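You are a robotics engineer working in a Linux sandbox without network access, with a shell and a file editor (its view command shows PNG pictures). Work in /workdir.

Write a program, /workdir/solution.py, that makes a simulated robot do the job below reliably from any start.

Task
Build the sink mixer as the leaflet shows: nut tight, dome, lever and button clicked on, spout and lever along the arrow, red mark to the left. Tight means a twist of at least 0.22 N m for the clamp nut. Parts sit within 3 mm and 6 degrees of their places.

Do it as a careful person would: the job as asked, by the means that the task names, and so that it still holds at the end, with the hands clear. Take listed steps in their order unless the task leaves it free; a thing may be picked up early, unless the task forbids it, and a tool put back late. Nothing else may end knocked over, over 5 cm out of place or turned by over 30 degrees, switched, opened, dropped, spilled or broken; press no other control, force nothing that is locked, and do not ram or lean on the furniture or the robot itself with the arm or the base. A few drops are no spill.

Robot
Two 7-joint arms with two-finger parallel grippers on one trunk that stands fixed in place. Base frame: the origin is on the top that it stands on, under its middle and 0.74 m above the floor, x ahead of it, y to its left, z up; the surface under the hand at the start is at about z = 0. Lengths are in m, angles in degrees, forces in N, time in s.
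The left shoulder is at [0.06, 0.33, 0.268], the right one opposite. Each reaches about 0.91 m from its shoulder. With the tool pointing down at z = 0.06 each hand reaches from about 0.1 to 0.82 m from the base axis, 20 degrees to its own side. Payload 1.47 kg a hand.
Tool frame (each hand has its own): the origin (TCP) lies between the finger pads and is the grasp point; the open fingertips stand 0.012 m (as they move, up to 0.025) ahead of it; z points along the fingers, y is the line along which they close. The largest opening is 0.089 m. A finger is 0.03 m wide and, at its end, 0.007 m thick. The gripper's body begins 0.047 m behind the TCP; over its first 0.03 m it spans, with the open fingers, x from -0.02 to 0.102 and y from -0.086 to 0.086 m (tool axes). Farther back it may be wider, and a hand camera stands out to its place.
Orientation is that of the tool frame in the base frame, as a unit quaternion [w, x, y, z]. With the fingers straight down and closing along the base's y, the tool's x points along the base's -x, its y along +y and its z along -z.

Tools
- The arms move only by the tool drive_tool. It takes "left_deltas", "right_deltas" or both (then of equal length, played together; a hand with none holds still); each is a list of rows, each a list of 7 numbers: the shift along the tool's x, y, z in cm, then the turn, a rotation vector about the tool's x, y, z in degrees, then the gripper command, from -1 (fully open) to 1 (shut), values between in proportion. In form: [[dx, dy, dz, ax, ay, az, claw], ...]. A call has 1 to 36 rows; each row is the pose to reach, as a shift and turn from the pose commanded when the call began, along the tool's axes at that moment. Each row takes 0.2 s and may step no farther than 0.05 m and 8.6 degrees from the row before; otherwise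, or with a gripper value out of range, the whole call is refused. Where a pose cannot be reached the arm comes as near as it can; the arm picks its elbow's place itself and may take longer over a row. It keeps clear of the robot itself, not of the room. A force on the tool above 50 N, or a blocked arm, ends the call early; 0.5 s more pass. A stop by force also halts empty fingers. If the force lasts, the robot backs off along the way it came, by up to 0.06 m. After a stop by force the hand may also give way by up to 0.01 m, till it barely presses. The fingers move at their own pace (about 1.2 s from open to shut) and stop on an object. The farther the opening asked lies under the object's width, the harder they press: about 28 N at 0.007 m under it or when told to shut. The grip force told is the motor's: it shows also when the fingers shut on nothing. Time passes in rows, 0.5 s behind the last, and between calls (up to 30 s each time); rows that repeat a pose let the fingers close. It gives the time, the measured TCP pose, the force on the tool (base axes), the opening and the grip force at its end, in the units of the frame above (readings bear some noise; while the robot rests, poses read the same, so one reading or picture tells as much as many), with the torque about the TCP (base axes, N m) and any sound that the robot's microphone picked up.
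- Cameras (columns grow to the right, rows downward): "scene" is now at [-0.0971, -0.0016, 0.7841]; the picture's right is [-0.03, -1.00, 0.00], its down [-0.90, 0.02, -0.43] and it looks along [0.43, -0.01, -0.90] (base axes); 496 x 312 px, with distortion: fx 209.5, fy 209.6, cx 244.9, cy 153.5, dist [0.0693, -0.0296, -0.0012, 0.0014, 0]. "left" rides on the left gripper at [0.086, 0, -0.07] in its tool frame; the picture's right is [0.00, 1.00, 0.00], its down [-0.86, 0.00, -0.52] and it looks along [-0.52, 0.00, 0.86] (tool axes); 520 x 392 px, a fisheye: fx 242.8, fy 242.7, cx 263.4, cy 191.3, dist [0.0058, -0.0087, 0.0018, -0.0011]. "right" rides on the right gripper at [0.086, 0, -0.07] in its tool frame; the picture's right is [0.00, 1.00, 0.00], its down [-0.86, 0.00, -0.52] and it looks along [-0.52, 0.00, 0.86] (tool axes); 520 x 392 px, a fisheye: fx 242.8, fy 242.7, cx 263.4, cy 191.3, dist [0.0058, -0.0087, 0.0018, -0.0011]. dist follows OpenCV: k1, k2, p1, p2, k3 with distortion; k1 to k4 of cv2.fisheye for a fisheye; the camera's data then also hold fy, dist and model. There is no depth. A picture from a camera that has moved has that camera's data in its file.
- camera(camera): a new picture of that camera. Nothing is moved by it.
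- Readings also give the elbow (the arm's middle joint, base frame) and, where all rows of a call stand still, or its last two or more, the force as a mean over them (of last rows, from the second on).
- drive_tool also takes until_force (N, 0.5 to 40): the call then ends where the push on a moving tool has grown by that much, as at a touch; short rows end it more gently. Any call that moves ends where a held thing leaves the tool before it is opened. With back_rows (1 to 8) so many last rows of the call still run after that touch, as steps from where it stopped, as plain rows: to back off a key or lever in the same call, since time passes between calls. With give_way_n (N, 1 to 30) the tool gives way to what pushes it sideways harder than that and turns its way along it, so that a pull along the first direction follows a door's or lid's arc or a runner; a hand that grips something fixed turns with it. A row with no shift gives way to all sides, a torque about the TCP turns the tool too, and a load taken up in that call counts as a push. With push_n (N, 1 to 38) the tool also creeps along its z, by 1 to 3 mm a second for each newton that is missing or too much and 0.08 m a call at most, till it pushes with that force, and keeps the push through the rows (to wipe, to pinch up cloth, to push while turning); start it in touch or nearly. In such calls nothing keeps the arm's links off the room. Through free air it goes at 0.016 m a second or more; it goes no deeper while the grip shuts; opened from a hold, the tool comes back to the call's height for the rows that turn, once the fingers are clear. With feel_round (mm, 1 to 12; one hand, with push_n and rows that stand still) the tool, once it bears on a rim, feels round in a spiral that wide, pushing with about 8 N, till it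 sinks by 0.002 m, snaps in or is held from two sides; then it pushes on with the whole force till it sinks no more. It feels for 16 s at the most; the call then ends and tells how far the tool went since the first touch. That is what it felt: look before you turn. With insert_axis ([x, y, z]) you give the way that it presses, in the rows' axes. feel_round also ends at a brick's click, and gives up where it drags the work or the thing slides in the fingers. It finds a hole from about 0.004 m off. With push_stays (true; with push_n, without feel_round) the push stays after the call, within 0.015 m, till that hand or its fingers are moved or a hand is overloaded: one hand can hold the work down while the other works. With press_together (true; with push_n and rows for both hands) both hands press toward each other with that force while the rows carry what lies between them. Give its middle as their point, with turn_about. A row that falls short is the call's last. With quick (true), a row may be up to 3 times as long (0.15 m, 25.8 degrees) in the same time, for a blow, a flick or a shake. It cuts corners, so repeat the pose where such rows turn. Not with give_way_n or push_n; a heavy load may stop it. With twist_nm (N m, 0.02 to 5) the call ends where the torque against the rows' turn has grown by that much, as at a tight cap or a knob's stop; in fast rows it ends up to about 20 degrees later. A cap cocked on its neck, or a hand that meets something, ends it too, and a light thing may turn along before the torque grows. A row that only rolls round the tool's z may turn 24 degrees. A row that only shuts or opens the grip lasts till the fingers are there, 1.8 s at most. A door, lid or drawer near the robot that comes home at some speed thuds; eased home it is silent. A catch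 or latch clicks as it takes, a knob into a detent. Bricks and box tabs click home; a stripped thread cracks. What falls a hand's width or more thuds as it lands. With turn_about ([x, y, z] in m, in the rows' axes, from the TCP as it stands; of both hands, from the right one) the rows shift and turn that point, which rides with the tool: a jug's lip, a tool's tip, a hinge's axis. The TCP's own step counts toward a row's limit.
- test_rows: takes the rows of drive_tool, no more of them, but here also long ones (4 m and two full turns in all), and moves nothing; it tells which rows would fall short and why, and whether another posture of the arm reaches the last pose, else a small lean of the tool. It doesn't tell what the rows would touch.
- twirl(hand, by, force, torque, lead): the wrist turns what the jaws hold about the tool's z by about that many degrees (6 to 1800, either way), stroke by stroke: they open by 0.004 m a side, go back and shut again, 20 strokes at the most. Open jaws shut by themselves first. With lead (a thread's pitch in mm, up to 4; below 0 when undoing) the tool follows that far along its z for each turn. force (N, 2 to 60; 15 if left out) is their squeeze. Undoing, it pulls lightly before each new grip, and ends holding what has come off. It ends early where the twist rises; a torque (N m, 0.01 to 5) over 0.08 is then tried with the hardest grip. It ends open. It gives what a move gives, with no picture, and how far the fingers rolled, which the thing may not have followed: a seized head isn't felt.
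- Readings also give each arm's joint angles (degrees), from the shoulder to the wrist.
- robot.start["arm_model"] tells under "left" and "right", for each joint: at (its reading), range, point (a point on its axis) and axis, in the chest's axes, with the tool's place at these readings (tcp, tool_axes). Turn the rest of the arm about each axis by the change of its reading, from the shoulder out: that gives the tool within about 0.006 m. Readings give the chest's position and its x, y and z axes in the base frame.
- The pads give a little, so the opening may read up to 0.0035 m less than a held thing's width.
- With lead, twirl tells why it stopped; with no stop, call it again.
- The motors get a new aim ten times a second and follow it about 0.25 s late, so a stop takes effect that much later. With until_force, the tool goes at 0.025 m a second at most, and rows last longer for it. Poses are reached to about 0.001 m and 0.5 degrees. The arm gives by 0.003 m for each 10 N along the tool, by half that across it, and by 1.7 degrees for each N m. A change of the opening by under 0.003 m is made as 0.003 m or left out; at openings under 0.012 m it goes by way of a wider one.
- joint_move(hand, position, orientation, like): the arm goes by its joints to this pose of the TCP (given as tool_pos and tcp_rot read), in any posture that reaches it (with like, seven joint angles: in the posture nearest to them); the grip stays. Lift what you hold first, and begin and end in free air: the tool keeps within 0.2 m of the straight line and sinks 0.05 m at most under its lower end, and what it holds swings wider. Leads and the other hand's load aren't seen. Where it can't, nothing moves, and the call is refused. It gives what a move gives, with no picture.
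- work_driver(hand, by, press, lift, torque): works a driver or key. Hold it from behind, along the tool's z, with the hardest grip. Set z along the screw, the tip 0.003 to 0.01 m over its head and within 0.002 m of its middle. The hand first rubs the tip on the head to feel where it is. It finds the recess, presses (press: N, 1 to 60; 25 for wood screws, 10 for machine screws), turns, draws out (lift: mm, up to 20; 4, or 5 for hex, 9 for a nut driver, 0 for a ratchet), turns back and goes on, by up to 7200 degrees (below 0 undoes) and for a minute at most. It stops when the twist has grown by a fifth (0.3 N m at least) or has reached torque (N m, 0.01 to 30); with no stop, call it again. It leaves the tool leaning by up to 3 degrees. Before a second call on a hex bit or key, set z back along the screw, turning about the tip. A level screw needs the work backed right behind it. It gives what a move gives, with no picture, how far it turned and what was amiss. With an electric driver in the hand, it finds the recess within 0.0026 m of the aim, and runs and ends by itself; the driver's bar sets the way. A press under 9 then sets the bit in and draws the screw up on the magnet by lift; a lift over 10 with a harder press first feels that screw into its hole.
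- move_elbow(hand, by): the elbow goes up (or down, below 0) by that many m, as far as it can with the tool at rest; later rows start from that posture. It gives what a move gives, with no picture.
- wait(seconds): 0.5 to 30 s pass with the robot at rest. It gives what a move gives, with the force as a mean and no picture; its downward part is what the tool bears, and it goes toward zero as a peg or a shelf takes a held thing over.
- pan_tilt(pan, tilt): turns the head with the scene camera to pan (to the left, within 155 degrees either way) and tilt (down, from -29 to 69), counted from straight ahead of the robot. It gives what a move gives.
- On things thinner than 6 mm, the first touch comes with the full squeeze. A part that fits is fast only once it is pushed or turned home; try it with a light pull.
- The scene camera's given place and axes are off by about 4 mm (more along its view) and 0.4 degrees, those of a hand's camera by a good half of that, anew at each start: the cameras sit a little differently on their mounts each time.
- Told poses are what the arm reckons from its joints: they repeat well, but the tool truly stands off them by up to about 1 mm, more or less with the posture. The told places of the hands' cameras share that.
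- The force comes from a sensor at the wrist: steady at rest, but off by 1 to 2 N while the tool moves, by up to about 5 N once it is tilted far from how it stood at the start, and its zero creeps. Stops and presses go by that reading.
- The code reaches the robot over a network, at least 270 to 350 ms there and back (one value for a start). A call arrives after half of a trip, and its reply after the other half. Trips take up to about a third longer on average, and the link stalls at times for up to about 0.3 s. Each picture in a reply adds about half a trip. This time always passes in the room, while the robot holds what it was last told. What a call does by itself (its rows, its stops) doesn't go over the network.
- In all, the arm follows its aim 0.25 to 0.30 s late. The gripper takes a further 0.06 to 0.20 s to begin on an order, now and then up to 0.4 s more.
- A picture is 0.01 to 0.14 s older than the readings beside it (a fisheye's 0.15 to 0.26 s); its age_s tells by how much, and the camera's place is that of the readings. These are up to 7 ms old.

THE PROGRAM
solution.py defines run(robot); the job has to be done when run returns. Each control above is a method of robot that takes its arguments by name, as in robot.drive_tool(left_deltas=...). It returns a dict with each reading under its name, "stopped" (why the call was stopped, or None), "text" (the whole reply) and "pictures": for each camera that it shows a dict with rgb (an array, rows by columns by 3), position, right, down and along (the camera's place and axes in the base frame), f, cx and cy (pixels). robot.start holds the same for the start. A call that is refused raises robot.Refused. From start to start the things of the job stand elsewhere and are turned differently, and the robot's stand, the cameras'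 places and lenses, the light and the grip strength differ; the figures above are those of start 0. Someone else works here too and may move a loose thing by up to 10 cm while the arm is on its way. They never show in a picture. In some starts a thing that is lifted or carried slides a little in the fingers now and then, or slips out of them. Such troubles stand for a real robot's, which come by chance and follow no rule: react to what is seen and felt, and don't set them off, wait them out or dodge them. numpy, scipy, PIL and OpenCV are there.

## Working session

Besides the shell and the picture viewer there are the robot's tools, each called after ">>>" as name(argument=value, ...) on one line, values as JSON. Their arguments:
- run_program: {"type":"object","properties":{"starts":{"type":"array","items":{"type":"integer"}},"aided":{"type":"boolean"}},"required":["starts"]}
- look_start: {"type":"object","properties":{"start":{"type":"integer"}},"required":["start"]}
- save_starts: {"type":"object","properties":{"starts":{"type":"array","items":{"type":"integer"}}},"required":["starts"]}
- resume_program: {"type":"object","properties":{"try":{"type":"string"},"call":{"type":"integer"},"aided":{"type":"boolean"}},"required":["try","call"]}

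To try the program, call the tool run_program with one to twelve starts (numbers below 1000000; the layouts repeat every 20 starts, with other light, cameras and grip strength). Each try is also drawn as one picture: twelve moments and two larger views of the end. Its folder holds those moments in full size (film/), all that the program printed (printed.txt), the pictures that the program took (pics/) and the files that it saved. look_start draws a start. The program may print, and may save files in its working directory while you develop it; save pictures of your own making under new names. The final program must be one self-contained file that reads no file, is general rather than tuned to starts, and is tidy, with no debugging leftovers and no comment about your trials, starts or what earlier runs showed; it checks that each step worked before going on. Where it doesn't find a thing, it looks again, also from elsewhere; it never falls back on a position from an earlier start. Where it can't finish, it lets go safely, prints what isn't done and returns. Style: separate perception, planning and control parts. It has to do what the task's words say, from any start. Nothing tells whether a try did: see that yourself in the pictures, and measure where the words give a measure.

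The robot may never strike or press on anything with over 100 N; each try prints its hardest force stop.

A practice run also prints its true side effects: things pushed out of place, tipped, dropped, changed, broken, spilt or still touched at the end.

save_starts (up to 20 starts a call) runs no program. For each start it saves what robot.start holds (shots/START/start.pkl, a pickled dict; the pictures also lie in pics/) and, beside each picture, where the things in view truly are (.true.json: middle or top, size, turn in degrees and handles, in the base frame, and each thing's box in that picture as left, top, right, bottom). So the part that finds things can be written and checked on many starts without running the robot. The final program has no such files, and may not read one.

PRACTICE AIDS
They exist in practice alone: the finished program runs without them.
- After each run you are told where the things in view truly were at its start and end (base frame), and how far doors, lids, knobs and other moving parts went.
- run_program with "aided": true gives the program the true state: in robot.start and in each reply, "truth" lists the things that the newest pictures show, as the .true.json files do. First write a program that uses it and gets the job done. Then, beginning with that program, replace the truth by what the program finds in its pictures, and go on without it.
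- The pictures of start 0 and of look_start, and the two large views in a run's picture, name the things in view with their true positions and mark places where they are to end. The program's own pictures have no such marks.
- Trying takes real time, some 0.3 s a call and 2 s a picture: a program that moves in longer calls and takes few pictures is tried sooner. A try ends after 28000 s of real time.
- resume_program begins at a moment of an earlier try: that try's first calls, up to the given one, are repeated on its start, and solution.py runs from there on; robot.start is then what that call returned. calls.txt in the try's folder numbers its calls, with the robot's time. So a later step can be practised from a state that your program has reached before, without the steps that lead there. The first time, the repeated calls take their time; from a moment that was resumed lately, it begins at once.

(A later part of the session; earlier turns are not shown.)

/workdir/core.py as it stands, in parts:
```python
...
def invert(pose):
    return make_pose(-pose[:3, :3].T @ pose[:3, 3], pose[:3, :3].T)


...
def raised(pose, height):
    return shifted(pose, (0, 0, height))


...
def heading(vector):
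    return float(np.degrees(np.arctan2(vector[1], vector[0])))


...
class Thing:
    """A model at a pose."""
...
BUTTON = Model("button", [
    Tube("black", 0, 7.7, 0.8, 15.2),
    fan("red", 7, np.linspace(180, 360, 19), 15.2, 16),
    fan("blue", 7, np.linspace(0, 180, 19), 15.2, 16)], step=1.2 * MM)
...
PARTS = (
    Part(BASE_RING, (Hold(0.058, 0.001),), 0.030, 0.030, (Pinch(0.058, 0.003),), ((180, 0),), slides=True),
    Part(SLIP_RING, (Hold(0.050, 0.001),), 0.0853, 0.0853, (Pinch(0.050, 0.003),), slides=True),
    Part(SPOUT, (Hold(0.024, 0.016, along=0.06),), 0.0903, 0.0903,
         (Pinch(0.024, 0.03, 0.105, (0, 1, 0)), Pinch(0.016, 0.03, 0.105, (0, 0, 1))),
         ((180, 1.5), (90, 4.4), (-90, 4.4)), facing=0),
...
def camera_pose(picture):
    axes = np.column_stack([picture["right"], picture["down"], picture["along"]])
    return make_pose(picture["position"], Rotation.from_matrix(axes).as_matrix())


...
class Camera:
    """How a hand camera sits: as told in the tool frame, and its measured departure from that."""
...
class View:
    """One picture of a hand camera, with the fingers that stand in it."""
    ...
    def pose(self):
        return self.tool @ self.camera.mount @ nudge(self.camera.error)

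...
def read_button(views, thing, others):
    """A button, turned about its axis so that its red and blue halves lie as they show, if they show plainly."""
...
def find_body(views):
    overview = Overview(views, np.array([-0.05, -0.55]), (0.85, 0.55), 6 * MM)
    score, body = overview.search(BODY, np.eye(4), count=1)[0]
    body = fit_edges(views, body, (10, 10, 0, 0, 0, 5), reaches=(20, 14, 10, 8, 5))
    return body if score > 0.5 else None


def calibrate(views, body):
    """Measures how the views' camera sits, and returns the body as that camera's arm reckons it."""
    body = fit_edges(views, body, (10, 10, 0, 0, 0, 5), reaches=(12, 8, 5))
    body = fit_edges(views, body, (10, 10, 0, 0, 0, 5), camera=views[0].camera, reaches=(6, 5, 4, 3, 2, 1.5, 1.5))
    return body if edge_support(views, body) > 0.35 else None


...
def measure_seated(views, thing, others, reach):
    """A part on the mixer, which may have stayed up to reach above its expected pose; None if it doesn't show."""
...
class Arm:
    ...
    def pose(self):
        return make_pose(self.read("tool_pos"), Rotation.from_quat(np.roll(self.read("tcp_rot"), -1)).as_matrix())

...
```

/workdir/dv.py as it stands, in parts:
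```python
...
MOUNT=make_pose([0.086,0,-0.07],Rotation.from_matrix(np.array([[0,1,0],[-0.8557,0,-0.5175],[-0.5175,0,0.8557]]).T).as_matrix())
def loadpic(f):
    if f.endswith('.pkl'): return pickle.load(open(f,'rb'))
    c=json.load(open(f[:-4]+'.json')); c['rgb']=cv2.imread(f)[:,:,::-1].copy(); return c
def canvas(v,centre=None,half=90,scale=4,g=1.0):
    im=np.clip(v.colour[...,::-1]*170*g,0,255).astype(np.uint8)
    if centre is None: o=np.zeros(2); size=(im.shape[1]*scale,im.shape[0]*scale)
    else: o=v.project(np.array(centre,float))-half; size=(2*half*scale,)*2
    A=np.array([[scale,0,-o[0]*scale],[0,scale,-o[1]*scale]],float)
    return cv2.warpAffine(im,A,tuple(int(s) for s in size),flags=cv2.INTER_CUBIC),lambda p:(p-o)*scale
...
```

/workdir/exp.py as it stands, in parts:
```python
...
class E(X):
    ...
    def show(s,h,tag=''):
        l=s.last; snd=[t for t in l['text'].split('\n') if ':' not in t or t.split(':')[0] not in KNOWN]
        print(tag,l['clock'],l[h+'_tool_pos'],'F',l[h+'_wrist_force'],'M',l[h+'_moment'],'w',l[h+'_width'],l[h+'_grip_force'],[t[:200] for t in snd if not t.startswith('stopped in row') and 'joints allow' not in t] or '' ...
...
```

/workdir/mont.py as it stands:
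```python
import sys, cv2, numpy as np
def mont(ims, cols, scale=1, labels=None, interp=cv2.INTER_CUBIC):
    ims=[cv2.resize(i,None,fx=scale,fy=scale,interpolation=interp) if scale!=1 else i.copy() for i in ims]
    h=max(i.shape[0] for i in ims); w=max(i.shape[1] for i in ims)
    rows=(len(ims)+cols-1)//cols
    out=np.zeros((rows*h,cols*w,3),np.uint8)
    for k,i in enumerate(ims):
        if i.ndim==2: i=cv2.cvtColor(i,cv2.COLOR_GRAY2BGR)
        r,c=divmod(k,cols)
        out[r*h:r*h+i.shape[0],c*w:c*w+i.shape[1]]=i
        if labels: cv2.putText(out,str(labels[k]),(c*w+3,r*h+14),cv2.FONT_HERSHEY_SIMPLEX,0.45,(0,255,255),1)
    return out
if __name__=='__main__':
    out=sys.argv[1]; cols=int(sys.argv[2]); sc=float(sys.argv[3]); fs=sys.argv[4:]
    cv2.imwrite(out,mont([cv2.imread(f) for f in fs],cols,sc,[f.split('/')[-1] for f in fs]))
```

>>> run_program(starts=[803,806,813,815,817,809])

```text
start 803: the program ran to its end; ended at 1059 s after 417 calls; force stops 0; side effects: none; picture: runs/058_start803/film.png
truly, at the start (base frame, m): base ring middle [0.159, 0.249, 0.005], turned -26.0 degrees; slip ring middle [0.32, 0.301, 0.021], turned -84.0 degrees; swivel spout middle [0.416, 0.165, 0.021], turned -180.0 degrees; slip ring middle [0.33, 0.211, 0.021], turned -84.0 degrees; tap cartridge middle [0.112, -0.07, 0.033], turned -9.0 degrees; clamp nut middle [0.188, -0.357, 0.011], turned -125.0 degrees; dome cover middle [0.327, 0.103, 0.008], turned -161.0 degrees; tap lever middle [0.335, -0.354, 0.014], turned -11.0 degrees; index button middle [0.32, -0.222, 0.008], turned 60.0 degrees; mixer leaflet middle [0.611, -0.04, 0.133], turned -88.0 degrees; ring rest middle [0.325, 0.256, 0.012], turned -84.0 degrees
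truly, at the end (base frame, m): base ring middle [0.31, -0.05, 0.035], turned -20.0 degrees; slip ring middle [0.31, -0.05, 0.135], turned -87.0 degrees; swivel spout middle [0.237, -0.051, 0.109], turned -89.0 degrees; slip ring middle [0.31, -0.05, 0.088], turned -84.0 degrees; tap cartridge middle [0.309, -0.05, 0.149], turned -89.0 degrees; clamp nut middle [0.31, -0.05, 0.15], turned -123.0 degrees; dome cover middle [0.31, -0.05, 0.159], turned -161.0 degrees; tap lever middle [0.269, -0.051, 0.183], turned -89.0 degrees; index button middle [0.31, -0.05, 0.197], turned -91.0 degrees; ring rest middle [0.325, 0.256, 0.012], turned -84.0 degrees
Trying again, as the slip ring slipped out of the fingers.
Trying again, as the slip ring does not sit right.
Trying again, as the slip ring slipped out of the fingers.
The mixer is built.

start 806: the program ran to its end; ended at 1344 s after 485 calls; force stops 0; side effects: none; picture: runs/058_start806/film.png
truly, at the start (base frame, m): base ring middle [0.14, 0.11, 0.005], turned 73.0 degrees; slip ring middle [0.265, 0.242, 0.021], turned -96.0 degrees; swivel spout middle [0.421, 0.192, 0.021], turned 8.0 degrees; slip ring middle [0.256, 0.152, 0.021], turned -96.0 degrees; tap cartridge middle [0.075, -0.162, 0.033], turned 74.0 degrees; clamp nut middle [0.198, -0.415, 0.011], turned -41.0 degrees; dome cover middle [0.462, -0.073, 0.008], turned -38.0 degrees; tap lever middle [0.423, -0.259, 0.014], turned 21.0 degrees; index button middle [0.301, -0.302, 0.008], turned -110.0 degrees; mixer leaflet middle [0.615, -0.063, 0.133], turned -90.0 degrees; ring rest middle [0.261, 0.197, 0.012], turned -96.0 degrees
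truly, at the end (base frame, m): base ring middle [0.31, -0.05, 0.035], turned 65.0 degrees; slip ring middle [0.31, -0.05, 0.135], turned -107.0 degrees; swivel spout middle [0.237, -0.049, 0.109], turned -90.0 degrees; slip ring middle [0.31, -0.05, 0.088], turned -14.0 degrees; tap cartridge middle [0.309, -0.05, 0.149], turned -89.0 degrees; clamp nut middle [0.31, -0.05, 0.15], turned -42.0 degrees; dome cover middle [0.31, -0.05, 0.159], turned -38.0 degrees; tap lever middle [0.269, -0.051, 0.183], turned -89.0 degrees; index button middle [0.31, -0.05, 0.197], turned -89.0 degrees; ring rest middle [0.261, 0.197, 0.012], turned -96.0 degrees
Trying again, as the slip ring slipped out of the fingers.
Trying again, as the right arm cannot take the cartridge that way.
The mixer is built.

start 813: the program ran to its end; ended at 1240 s after 471 calls; force stops 0; side effects: none; picture: runs/058_start813/film.png
truly, at the start (base frame, m): base ring middle [0.172, 0.169, 0.005], turned 52.0 degrees; slip ring middle [0.333, 0.385, 0.021], turned -102.0 degrees; swivel spout middle [0.441, 0.274, 0.021], turned 9.0 degrees; slip ring middle [0.315, 0.297, 0.021], turned -102.0 degrees; tap cartridge middle [0.13, 0.028, 0.033], turned 60.0 degrees; clamp nut middle [0.072, -0.2, 0.011], turned 166.0 degrees; dome cover middle [0.391, -0.22, 0.008], turned -48.0 degrees; tap lever middle [0.424, -0.078, 0.014], turned 116.0 degrees; index button middle [0.238, -0.213, 0.008], turned -158.0 degrees; mixer leaflet middle [0.609, 0.05, 0.133], turned -90.0 degrees; ring rest middle [0.324, 0.341, 0.012], turned -102.0 degrees
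truly, at the end (base frame, m): base ring middle [0.31, 0.05, 0.035], turned 10.0 degrees; slip ring middle [0.31, 0.05, 0.135], turned -101.0 degrees; swivel spout middle [0.237, 0.049, 0.109], turned -90.0 degrees; slip ring middle [0.31, 0.05, 0.088], turned -98.0 degrees; clamp nut middle [0.31, 0.05, 0.15], turned 165.0 degrees; dome cover middle [0.31, 0.05, 0.159], turned -48.0 degrees; tap lever middle [0.269, 0.049, 0.183], turned -89.0 degrees; index button middle [0.31, 0.05, 0.197], turned -94.0 degrees; ring rest middle [0.324, 0.341, 0.012], turned -102.0 degrees
Trying again, as the cartridge slipped out of the fingers.
Trying again, as the cartridge did not stay in its place.
The mixer is built.

start 815: the program ran to its end; ended at 877 s after 356 calls; force stops 0; side effects: none; picture: runs/058_start815/film.png
truly, at the start (base frame, m): base ring middle [0.196, -0.014, 0.005], turned 39.0 degrees; slip ring middle [0.27, 0.233, 0.021], turned -123.0 degrees; swivel spout middle [0.476, 0.27, 0.021], turned 0.0 degrees; slip ring middle [0.221, 0.157, 0.021], turned -123.0 degrees; tap cartridge middle [0.479, -0.016, 0.033], turned -31.0 degrees; clamp nut middle [0.289, -0.199, 0.011], turned -33.0 degrees; dome cover middle [0.163, -0.135, 0.008], turned 74.0 degrees; tap lever middle [0.405, -0.23, 0.014], turned -46.0 degrees; index button middle [0.265, -0.277, 0.008], turned 64.0 degrees; ring rest middle [0.246, 0.195, 0.012], turned -123.0 degrees; mixer leaflet middle [0.641, -0.029, 0.133], turned -86.0 degrees
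truly, at the end (base frame, m): base ring middle [0.36, 0.0, 0.035], turned 35.0 degrees; slip ring middle [0.36, 0.0, 0.135], turned -168.0 degrees; swivel spout middle [0.287, 0.0, 0.109], turned -90.0 degrees; slip ring middle [0.36, 0.0, 0.088], turned -123.0 degrees; tap cartridge middle [0.359, 0.0, 0.149], turned -90.0 degrees; clamp nut middle [0.36, 0.0, 0.15], turned -29.0 degrees; dome cover middle [0.36, 0.0, 0.159], turned 74.0 degrees; tap lever middle [0.319, -0.001, 0.183], turned -89.0 degrees; index button middle [0.36, 0.0, 0.197], turned -91.0 degrees; ring rest middle [0.246, 0.195, 0.012], turned -123.0 degrees
The mixer is built.

start 817: the program ran to its end; ended at 875 s after 357 calls; force stops 0; side effects: none; picture: runs/058_start817/film.png
truly, at the start (base frame, m): base ring middle [0.139, 0.158, 0.005], turned 69.0 degrees; slip ring middle [0.285, 0.402, 0.021], turned -84.0 degrees; swivel spout middle [0.497, 0.462, 0.021], turned 38.0 degrees; slip ring middle [0.294, 0.313, 0.021], turned -84.0 degrees; tap cartridge middle [0.148, -0.052, 0.033], turned 76.0 degrees; clamp nut middle [0.245, -0.112, 0.011], turned 76.0 degrees; dome cover middle [0.455, -0.226, 0.008], turned 168.0 degrees; tap lever middle [0.416, -0.115, 0.014], turned -155.0 degrees; index button middle [0.319, -0.174, 0.008], turned -111.0 degrees; ring rest middle [0.29, 0.357, 0.012], turned -84.0 degrees; mixer leaflet middle [0.596, 0.068, 0.133], turned -90.0 degrees
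truly, at the end (base frame, m): base ring middle [0.36, 0.1, 0.035], turned 74.0 degrees; slip ring middle [0.36, 0.1, 0.135], turned -85.0 degrees; swivel spout middle [0.287, 0.1, 0.109], turned -90.0 degrees; slip ring middle [0.36, 0.1, 0.088], turned -84.0 degrees; tap cartridge middle [0.359, 0.1, 0.149], turned -90.0 degrees; clamp nut middle [0.36, 0.1, 0.15], turned 77.0 degrees; dome cover middle [0.36, 0.1, 0.159], turned 169.0 degrees; tap lever middle [0.318, 0.1, 0.183], turned -90.0 degrees; index button middle [0.36, 0.1, 0.197], turned -89.0 degrees; ring rest middle [0.29, 0.357, 0.012], turned -84.0 degrees
Trying again, as the right arm cannot take the cartridge that way.
Trying again, as the right arm cannot take the cartridge that way.
The mixer is built.

start 809: the program ran to its end; ended at 836 s after 338 calls; force stops 0; side effects: none; picture: runs/058_start809/film.png
truly, at the start (base frame, m): base ring middle [0.174, -0.06, 0.005], turned 56.0 degrees; slip ring middle [0.358, 0.304, 0.021], turned -101.0 degrees; swivel spout middle [0.58, 0.329, 0.021], turned -109.0 degrees; slip ring middle [0.342, 0.216, 0.021], turned -101.0 degrees; tap cartridge middle [0.449, 0.048, 0.033], turned -38.0 degrees; clamp nut middle [0.27, -0.347, 0.011], turned 149.0 degrees; dome cover middle [0.383, -0.403, 0.008], turned -138.0 degrees; tap lever middle [0.47, -0.261, 0.014], turned 101.0 degrees; index button middle [0.334, -0.321, 0.008], turned 3.0 degrees; mixer leaflet middle [0.656, 0.016, 0.133], turned -90.0 degrees; ring rest middle [0.35, 0.26, 0.012], turned -101.0 degrees
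truly, at the end (base frame, m): base ring middle [0.36, 0.0, 0.035], turned 55.0 degrees; slip ring middle [0.36, 0.0, 0.135], turned -55.0 degrees; swivel spout middle [0.287, 0.0, 0.109], turned -90.0 degrees; slip ring middle [0.36, 0.0, 0.088], turned -56.0 degrees; tap cartridge middle [0.359, 0.0, 0.149], turned -91.0 degrees; dome cover middle [0.36, 0.0, 0.159], turned -93.0 degrees; tap lever middle [0.319, 0.0, 0.183], turned -90.0 degrees; index button middle [0.36, 0.0, 0.197], turned -90.0 degrees; ring rest middle [0.35, 0.26, 0.012], turned -101.0 degrees
The mixer is built.
```

```bash
cd /workdir && ls runs/058_start813/pics | grep png | tail -14; python3 - <<'E'
from dv import *
import core
core.ECHO=True
fs=sorted(glob.glob('runs/058_start813/pics/*.png'))[-12:]
ims=[]
for f in fs[:8]:
    p=loadpic(f); v=View(p,Camera(MOUNT),(camera_pose(p)@invert(MOUNT))[:3,3],0.0887)
    print(f[-14:],v.tool[:3,3]*1000,round(heading(-v.tool[:3,0])))
    if v.tool[2,3]>0.15:
        c=np.array([0.31,0.05,0.205]) if v.tool[2,3]>0.235 else v.tool[:3,3]-(0,0,0.021)
        ims.append(canvas(v,c,36,3)[0])
cv2.imwrite('v/show.png',mont(ims,6,1))
E
```

```text
461_left.png
463_left.png
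470_right.png
473_right.png
479_right.png
481_right.png
488_right.png
490_right.png
508_right.png
511_right.png
515_right.png
517_right.png
519_right.png
521_right.png
/470_right.png [ 239.55 -212.07  116.69] -170
/473_right.png [ 240.36 -212.77   57.34] -173
/479_right.png [310.05  52.   251.4 ] -108
/481_right.png [308.99  50.85 244.35] -105
/488_right.png [309.33  49.18 246.43] -105
/490_right.png [309.44  49.37 246.1 ] -155
/508_right.png [308.15  49.14 245.11] -155
/511_right.png [308.57  49.39 244.73] 155
```

View /workdir/v/show.png

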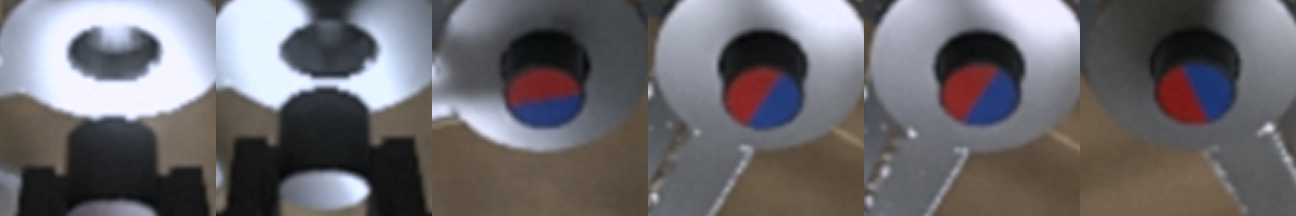

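```bash
cd /workdir && cat > t25.py <<'E'
from dv import *
import core,sys
for d in sys.argv[1:]:
    fs=sorted(glob.glob(d+'/pics/*.png')); fs=[f for f in fs if 'scene' not in f and '/000_' not in f]
    hand=fs[-1][:-4].split('_')[-1]; cam=Camera(MOUNT)
    def V(f):
        p=loadpic(f); return View(p,cam,(camera_pose(p)@invert(MOUNT))[:3,3],0.0887)
    first=[V(f) for f in fs[:16] if hand in f]
    body=calibrate(first,find_body(first))
    mixer=[body]+[Thing(p.model,raised(body.pose,p.home)) for p in PARTS[:-1]]
    out=[]
    for pair,h in ((fs[-8:-6],0.1905),(fs[-6:-4],0.189)):
        vs=[V(f) for f in pair]; e=Thing(BUTTON,raised(body.pose,h))
        t=measure_seated(vs,e,mixer,0.01)
        out.append((round(heading((invert(body.pose)@t.pose)[:,0]),1),[round(heading((invert(body.pose)@read_button([v],t,mixer).pose)[:,0]),1) for v in vs]))
    print(d[-8:],'body',round(heading(body.pose[:,0]),2),out,flush=True)
E
python3 t25.py runs/058_start8*
```

```text
start803 body 180.0 [(-0.9, [-0.9, -0.9]), (-0.8, [-0.8, -1.8])]
start806 body -179.82 [(0.5, [0.5, 1.0]), (0.6, [0.6, 0.6])]
start809 body 180.0 [(0.4, [-0.6, 0.9]), (0.3, [-0.2, 0.3])]
start813 body -179.98 [(-3.3, [-3.3, -3.3]), (-3.2, [-3.2, -3.7])]
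start815 body 179.88 [(-1.0, [-1.0, -1.0]), (-1.2, [-0.7, -2.2])]
start817 body 179.98 [(0.4, [0.4, 0.4]), (0.5, [0.5, 1.0])]
```

```bash
cd /workdir; cmp solution.py old/sol058.py && echo same; wc -l solution.py; ls
```

```text
same
2017 solution.py
000_search_spout.pkl
D0.npy
__pycache__
build.py
bundle.py
bundle2.py
cam.py
core.py
dv.py
e1.py
ed.py
edge.py
exp.py
ik.py
kin.py
kin0.py
lg.sh
meas.py
mont.py
old
pics
runs
sh.py
shf.py
shots
solution.py
src
start0
t1.py
t10.py
t11.py
t12.py
t13.py
t14.py
t15.py
t16.py
t17.py
t18.py
t19.py
t2.py
t20.py
t21.py
t22.py
t23.py
t24.py
t25.py
t3.py
t4.py
t5.py
t6.py
t7.py
t8.py
t9.py
t_aim.py
t_b2.py
t_b3.py
t_body.py
t_bundle.py
t_close.py
t_dims.py
t_leaf.py
t_parts.py
t_plan.py
t_probe.py
t_scale.py
t_show.py
t_truth.py
v
x.sh
x1.py
x2.py
x3.py
x4.py
x5.py
x6.py
x7.py
xlib.py
```

>>> run_program(starts=[1000,1002,1004,1011,1012,1018])

```text
start 1000: the program ran to its end; ended at 891 s after 348 calls; force stops 0; side effects: none; picture: runs/059_start1000/film.png
truly, at the start (base frame, m): base ring middle [0.189, 0.269, 0.005], turned 114.0 degrees; slip ring middle [0.324, 0.41, 0.021], turned -75.0 degrees; swivel spout middle [0.495, 0.35, 0.021], turned -177.0 degrees; slip ring middle [0.347, 0.323, 0.021], turned -75.0 degrees; tap cartridge middle [0.241, -0.167, 0.033], turned -170.0 degrees; clamp nut middle [0.318, -0.307, 0.011], turned -8.0 degrees; dome cover middle [0.119, -0.143, 0.008], turned -8.0 degrees; tap lever middle [0.379, -0.15, 0.014], turned -106.0 degrees; index button middle [0.314, -0.24, 0.008], turned 18.0 degrees; ring rest middle [0.335, 0.367, 0.012], turned -75.0 degrees; mixer leaflet middle [0.662, 0.045, 0.133], turned -91.0 degrees
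truly, at the end (base frame, m): base ring middle [0.36, 0.05, 0.035], turned 108.0 degrees; slip ring middle [0.36, 0.05, 0.135], turned -75.0 degrees; swivel spout middle [0.287, 0.05, 0.109], turned -90.0 degrees; slip ring middle [0.36, 0.05, 0.088], turned -75.0 degrees; tap cartridge middle [0.359, 0.05, 0.149], turned -90.0 degrees; dome cover middle [0.36, 0.05, 0.159], turned -8.0 degrees; tap lever middle [0.319, 0.049, 0.183], turned -89.0 degrees; index button middle [0.36, 0.05, 0.197], turned -88.0 degrees; ring rest middle [0.335, 0.367, 0.012], turned -75.0 degrees
The mixer is built.

start 1002: the program ran to its end; ended at 857 s after 347 calls; force stops 0; side effects: none; picture: runs/059_start1002/film.png
truly, at the start (base frame, m): base ring middle [0.495, 0.129, 0.005], turned 0.0 degrees; slip ring middle [0.325, 0.327, 0.021], turned -118.0 degrees; swivel spout middle [0.513, 0.409, 0.021], turned 65.0 degrees; slip ring middle [0.283, 0.248, 0.021], turned -118.0 degrees; tap cartridge middle [0.159, 0.047, 0.033], turned -93.0 degrees; clamp nut middle [0.364, -0.261, 0.011], turned 101.0 degrees; dome cover middle [0.487, 0.019, 0.008], turned -63.0 degrees; tap lever middle [0.459, -0.115, 0.014], turned -100.0 degrees; index button middle [0.317, -0.198, 0.008], turned 5.0 degrees; ring rest middle [0.304, 0.287, 0.012], turned -118.0 degrees; mixer leaflet middle [0.661, 0.039, 0.133], turned -91.0 degrees
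truly, at the end (base frame, m): base ring middle [0.36, 0.05, 0.035], turned 12.0 degrees; slip ring middle [0.36, 0.05, 0.088], turned -118.0 degrees; swivel spout middle [0.287, 0.05, 0.109], turned -90.0 degrees; slip ring middle [0.36, 0.05, 0.135], turned -118.0 degrees; tap cartridge middle [0.359, 0.05, 0.149], turned -90.0 degrees; clamp nut middle [0.36, 0.05, 0.15], turned 102.0 degrees; dome cover middle [0.36, 0.05, 0.159], turned -64.0 degrees; tap lever middle [0.318, 0.05, 0.183], turned -90.0 degrees; index button middle [0.36, 0.05, 0.197], turned -89.0 degrees; ring rest middle [0.304, 0.287, 0.012], turned -118.0 degrees
The mixer is built.

start 1004: the program ran to its end; ended at 856 s after 343 calls; force stops 0; side effects: none; picture: runs/059_start1004/film.png
truly, at the start (base frame, m): base ring middle [0.112, 0.02, 0.005], turned 7.0 degrees; slip ring middle [0.265, 0.354, 0.021], turned -91.0 degrees; swivel spout middle [0.463, 0.212, 0.021], turned -10.0 degrees; slip ring middle [0.264, 0.264, 0.021], turned -91.0 degrees; tap cartridge middle [0.474, -0.086, 0.033], turned 118.0 degrees; clamp nut middle [0.196, -0.389, 0.011], turned -4.0 degrees; dome cover middle [0.174, -0.202, 0.008], turned -94.0 degrees; tap lever middle [0.367, -0.283, 0.014], turned 31.0 degrees; index button middle [0.239, -0.225, 0.008], turned 98.0 degrees; mixer leaflet middle [0.641, -0.021, 0.133], turned -91.0 degrees; ring rest middle [0.264, 0.309, 0.012], turned -91.0 degrees
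truly, at the end (base frame, m): base ring middle [0.36, 0.0, 0.035], turned 2.0 degrees; slip ring middle [0.36, 0.0, 0.135], turned -91.0 degrees; swivel spout middle [0.287, 0.0, 0.109], turned -90.0 degrees; slip ring middle [0.36, 0.0, 0.088], turned -91.0 degrees; tap cartridge middle [0.359, 0.0, 0.149], turned -90.0 degrees; clamp nut middle [0.36, 0.0, 0.15], turned -2.0 degrees; dome cover middle [0.36, 0.0, 0.159], turned -94.0 degrees; tap lever middle [0.319, 0.001, 0.183], turned -91.0 degrees; index button middle [0.36, 0.0, 0.197], turned -89.0 degrees; ring rest middle [0.264, 0.309, 0.012], turned -91.0 degrees
The mixer is built.

start 1011: the program ran to its end; ended at 867 s after 345 calls; force stops 0; side effects: none; picture: runs/059_start1011/film.png
truly, at the start (base frame, m): base ring middle [0.235, 0.186, 0.005], turned -28.0 degrees; slip ring middle [0.337, 0.357, 0.021], turned -90.0 degrees; swivel spout middle [0.457, 0.291, 0.021], turned 11.0 degrees; slip ring middle [0.336, 0.267, 0.021], turned -90.0 degrees; tap cartridge middle [0.221, -0.147, 0.033], turned -15.0 degrees; clamp nut middle [0.172, -0.264, 0.011], turned 2.0 degrees; dome cover middle [0.467, -0.112, 0.008], turned 31.0 degrees; tap lever middle [0.385, -0.231, 0.014], turned -171.0 degrees; index button middle [0.365, -0.343, 0.008], turned 140.0 degrees; mixer leaflet middle [0.644, 0.06, 0.133], turned -95.0 degrees; ring rest middle [0.336, 0.312, 0.012], turned -90.0 degrees
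truly, at the end (base frame, m): base ring middle [0.36, 0.0, 0.035], turned -27.0 degrees; slip ring middle [0.36, 0.0, 0.135], turned -91.0 degrees; swivel spout middle [0.287, 0.0, 0.109], turned -90.0 degrees; slip ring middle [0.36, 0.0, 0.088], turned -98.0 degrees; tap cartridge middle [0.359, 0.0, 0.149], turned -91.0 degrees; clamp nut middle [0.36, 0.0, 0.15], turned 48.0 degrees; dome cover middle [0.36, 0.0, 0.159], turned 29.0 degrees; tap lever middle [0.318, 0.001, 0.183], turned -91.0 degrees; index button middle [0.36, 0.0, 0.197], turned -89.0 degrees; ring rest middle [0.336, 0.312, 0.012], turned -90.0 degrees
The mixer is built.

start 1012: the program ran to its end; ended at 912 s after 351 calls; force stops 0; side effects: none; picture: runs/059_start1012/film.png
truly, at the start (base frame, m): base ring middle [0.205, -0.037, 0.005], turned 20.0 degrees; slip ring middle [0.411, 0.291, 0.021], turned -122.0 degrees; swivel spout middle [0.552, 0.261, 0.021], turned 158.0 degrees; slip ring middle [0.362, 0.215, 0.021], turned -122.0 degrees; tap cartridge middle [0.221, 0.086, 0.033], turned 64.0 degrees; clamp nut middle [0.284, -0.367, 0.011], turned -73.0 degrees; dome cover middle [0.496, -0.047, 0.008], turned -74.0 degrees; tap lever middle [0.421, -0.293, 0.014], turned -180.0 degrees; index button middle [0.256, -0.21, 0.008], turned 3.0 degrees; ring rest middle [0.386, 0.253, 0.012], turned -122.0 degrees; mixer leaflet middle [0.651, -0.104, 0.133], turned -90.0 degrees
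truly, at the end (base frame, m): base ring middle [0.36, -0.05, 0.035], turned 22.0 degrees; slip ring middle [0.36, -0.05, 0.135], turned -123.0 degrees; swivel spout middle [0.287, -0.049, 0.109], turned -91.0 degrees; slip ring middle [0.36, -0.05, 0.088], turned -167.0 degrees; tap cartridge middle [0.359, -0.05, 0.149], turned -90.0 degrees; clamp nut middle [0.36, -0.05, 0.15], turned -70.0 degrees; dome cover middle [0.36, -0.05, 0.159], turned -73.0 degrees; tap lever middle [0.319, -0.051, 0.183], turned -89.0 degrees; index button middle [0.36, -0.05, 0.197], turned -92.0 degrees; ring rest middle [0.386, 0.253, 0.012], turned -122.0 degrees
The mixer is built.

start 1018: the program ran to its end; ended at 902 s after 349 calls; force stops 0; side effects: none; picture: runs/059_start1018/film.png
truly, at the start (base frame, m): base ring middle [0.483, 0.092, 0.005], turned 78.0 degrees; slip ring middle [0.235, 0.28, 0.021], turned -79.0 degrees; swivel spout middle [0.562, 0.266, 0.021], turned -120.0 degrees; slip ring middle [0.252, 0.191, 0.021], turned -79.0 degrees; tap cartridge middle [0.421, -0.143, 0.033], turned -25.0 degrees; clamp nut middle [0.276, -0.335, 0.011], turned -140.0 degrees; dome cover middle [0.482, -0.059, 0.008], turned -174.0 degrees; tap lever middle [0.266, -0.181, 0.014], turned -70.0 degrees; index button middle [0.357, -0.387, 0.008], turned 95.0 degrees; ring rest middle [0.243, 0.236, 0.012], turned -79.0 degrees; mixer leaflet middle [0.636, -0.068, 0.133], turned -91.0 degrees
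truly, at the end (base frame, m): base ring middle [0.36, 0.0, 0.035], turned 74.0 degrees; slip ring middle [0.36, 0.0, 0.135], turned -79.0 degrees; swivel spout middle [0.287, 0.0, 0.109], turned -90.0 degrees; slip ring middle [0.36, 0.0, 0.088], turned -79.0 degrees; tap cartridge middle [0.359, 0.0, 0.149], turned -90.0 degrees; dome cover middle [0.36, 0.0, 0.159], turned -174.0 degrees; tap lever middle [0.319, -0.001, 0.183], turned -89.0 degrees; index button middle [0.36, 0.0, 0.197], turned -89.0 degrees; ring rest middle [0.243, 0.236, 0.012], turned -79.0 degrees
The mixer is built.
```

View /workdir/runs/059_start1012/film.png

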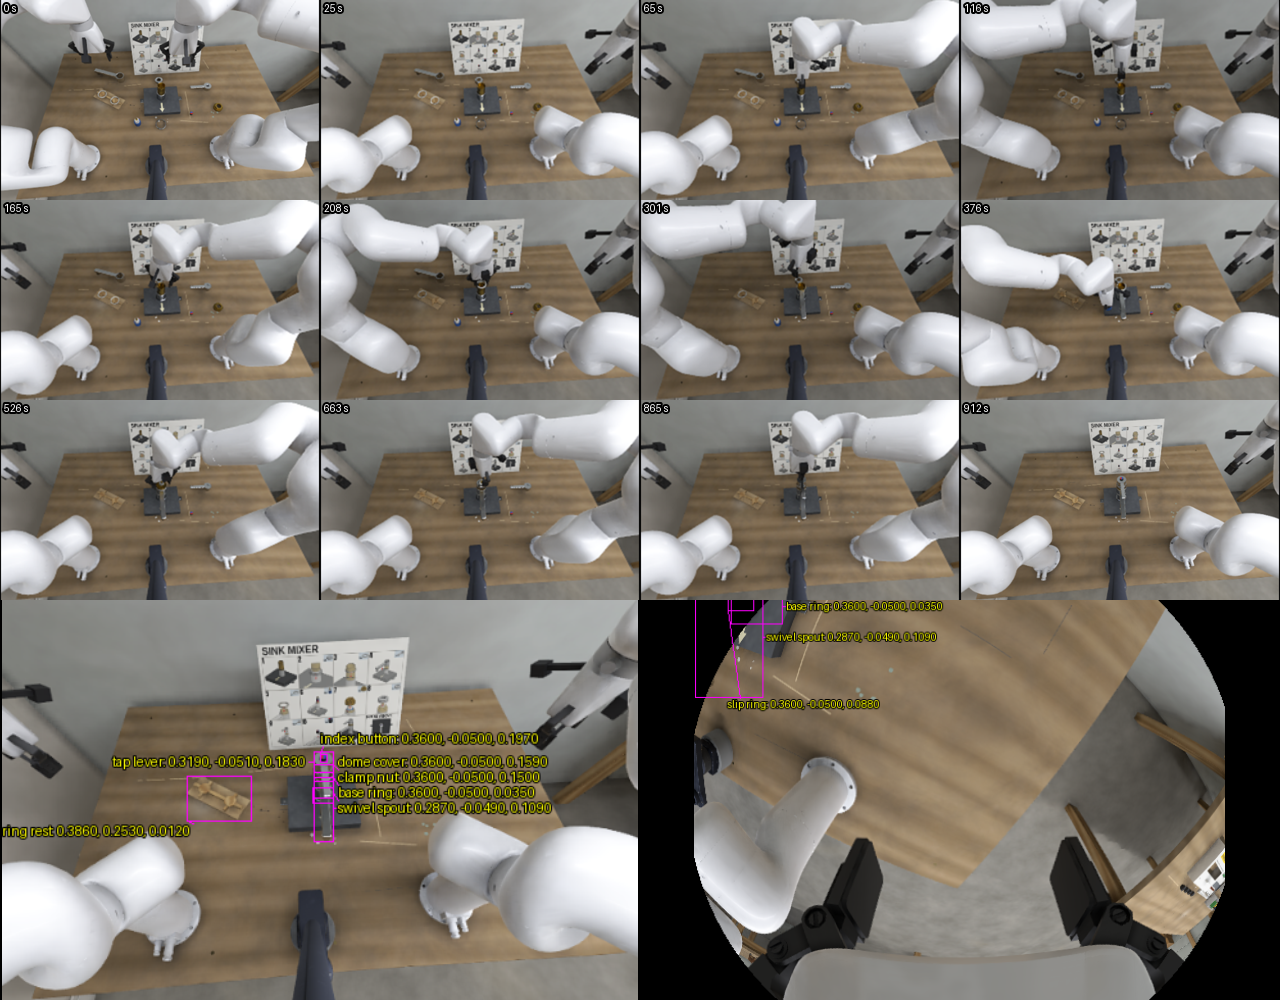

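```bash
cd /workdir; cmp solution.py old/sol058.py && echo same; for d in runs/058_* runs/059_*; do echo "== $d"; cat $d/printed.txt | head -20; done; ls runs/059_start1012; head -30 runs/059_start1012/calls.txt
```

```text
same
== runs/058_start803
Trying again, as the slip ring slipped out of the fingers.
Trying again, as the slip ring does not sit right.
Trying again, as the slip ring slipped out of the fingers.
The mixer is built.
== runs/058_start806
Trying again, as the slip ring slipped out of the fingers.
Trying again, as the right arm cannot take the cartridge that way.
The mixer is built.
== runs/058_start809
The mixer is built.
== runs/058_start813
Trying again, as the cartridge slipped out of the fingers.
Trying again, as the cartridge did not stay in its place.
The mixer is built.
== runs/058_start815
The mixer is built.
== runs/058_start817
Trying again, as the right arm cannot take the cartridge that way.
Trying again, as the right arm cannot take the cartridge that way.
The mixer is built.
== runs/059_start1000
The mixer is built.
== runs/059_start1002
The mixer is built.
== runs/059_start1004
The mixer is built.
== runs/059_start1011
The mixer is built.
== runs/059_start1012
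The mixer is built.
== runs/059_start1018
The mixer is built.
calls.txt
film
film.png
pics
printed.txt
solution.py
1 2.8 s joint_move
2 4.0 s drive_tool
3 6.2 s joint_move
4 6.6 s camera
5 9.5 s joint_move
6 10.8 s drive_tool
7 11.2 s camera
8 14.5 s joint_move
9 15.8 s drive_tool
10 16.2 s camera
11 19.7 s joint_move
12 20.1 s camera
13 25.3 s joint_move
14 26.6 s drive_tool
15 29.7 s joint_move
16 30.1 s camera
17 33.0 s joint_move
18 34.3 s drive_tool
19 34.7 s camera
20 38.0 s joint_move
21 39.3 s drive_tool
22 39.7 s camera
23 43.3 s joint_move
24 43.6 s camera
25 50.8 s joint_move
26 52.5 s drive_tool
27 52.9 s camera
28 56.6 s drive_tool
29 57.0 s camera
30 60.9 s drive_tool
```

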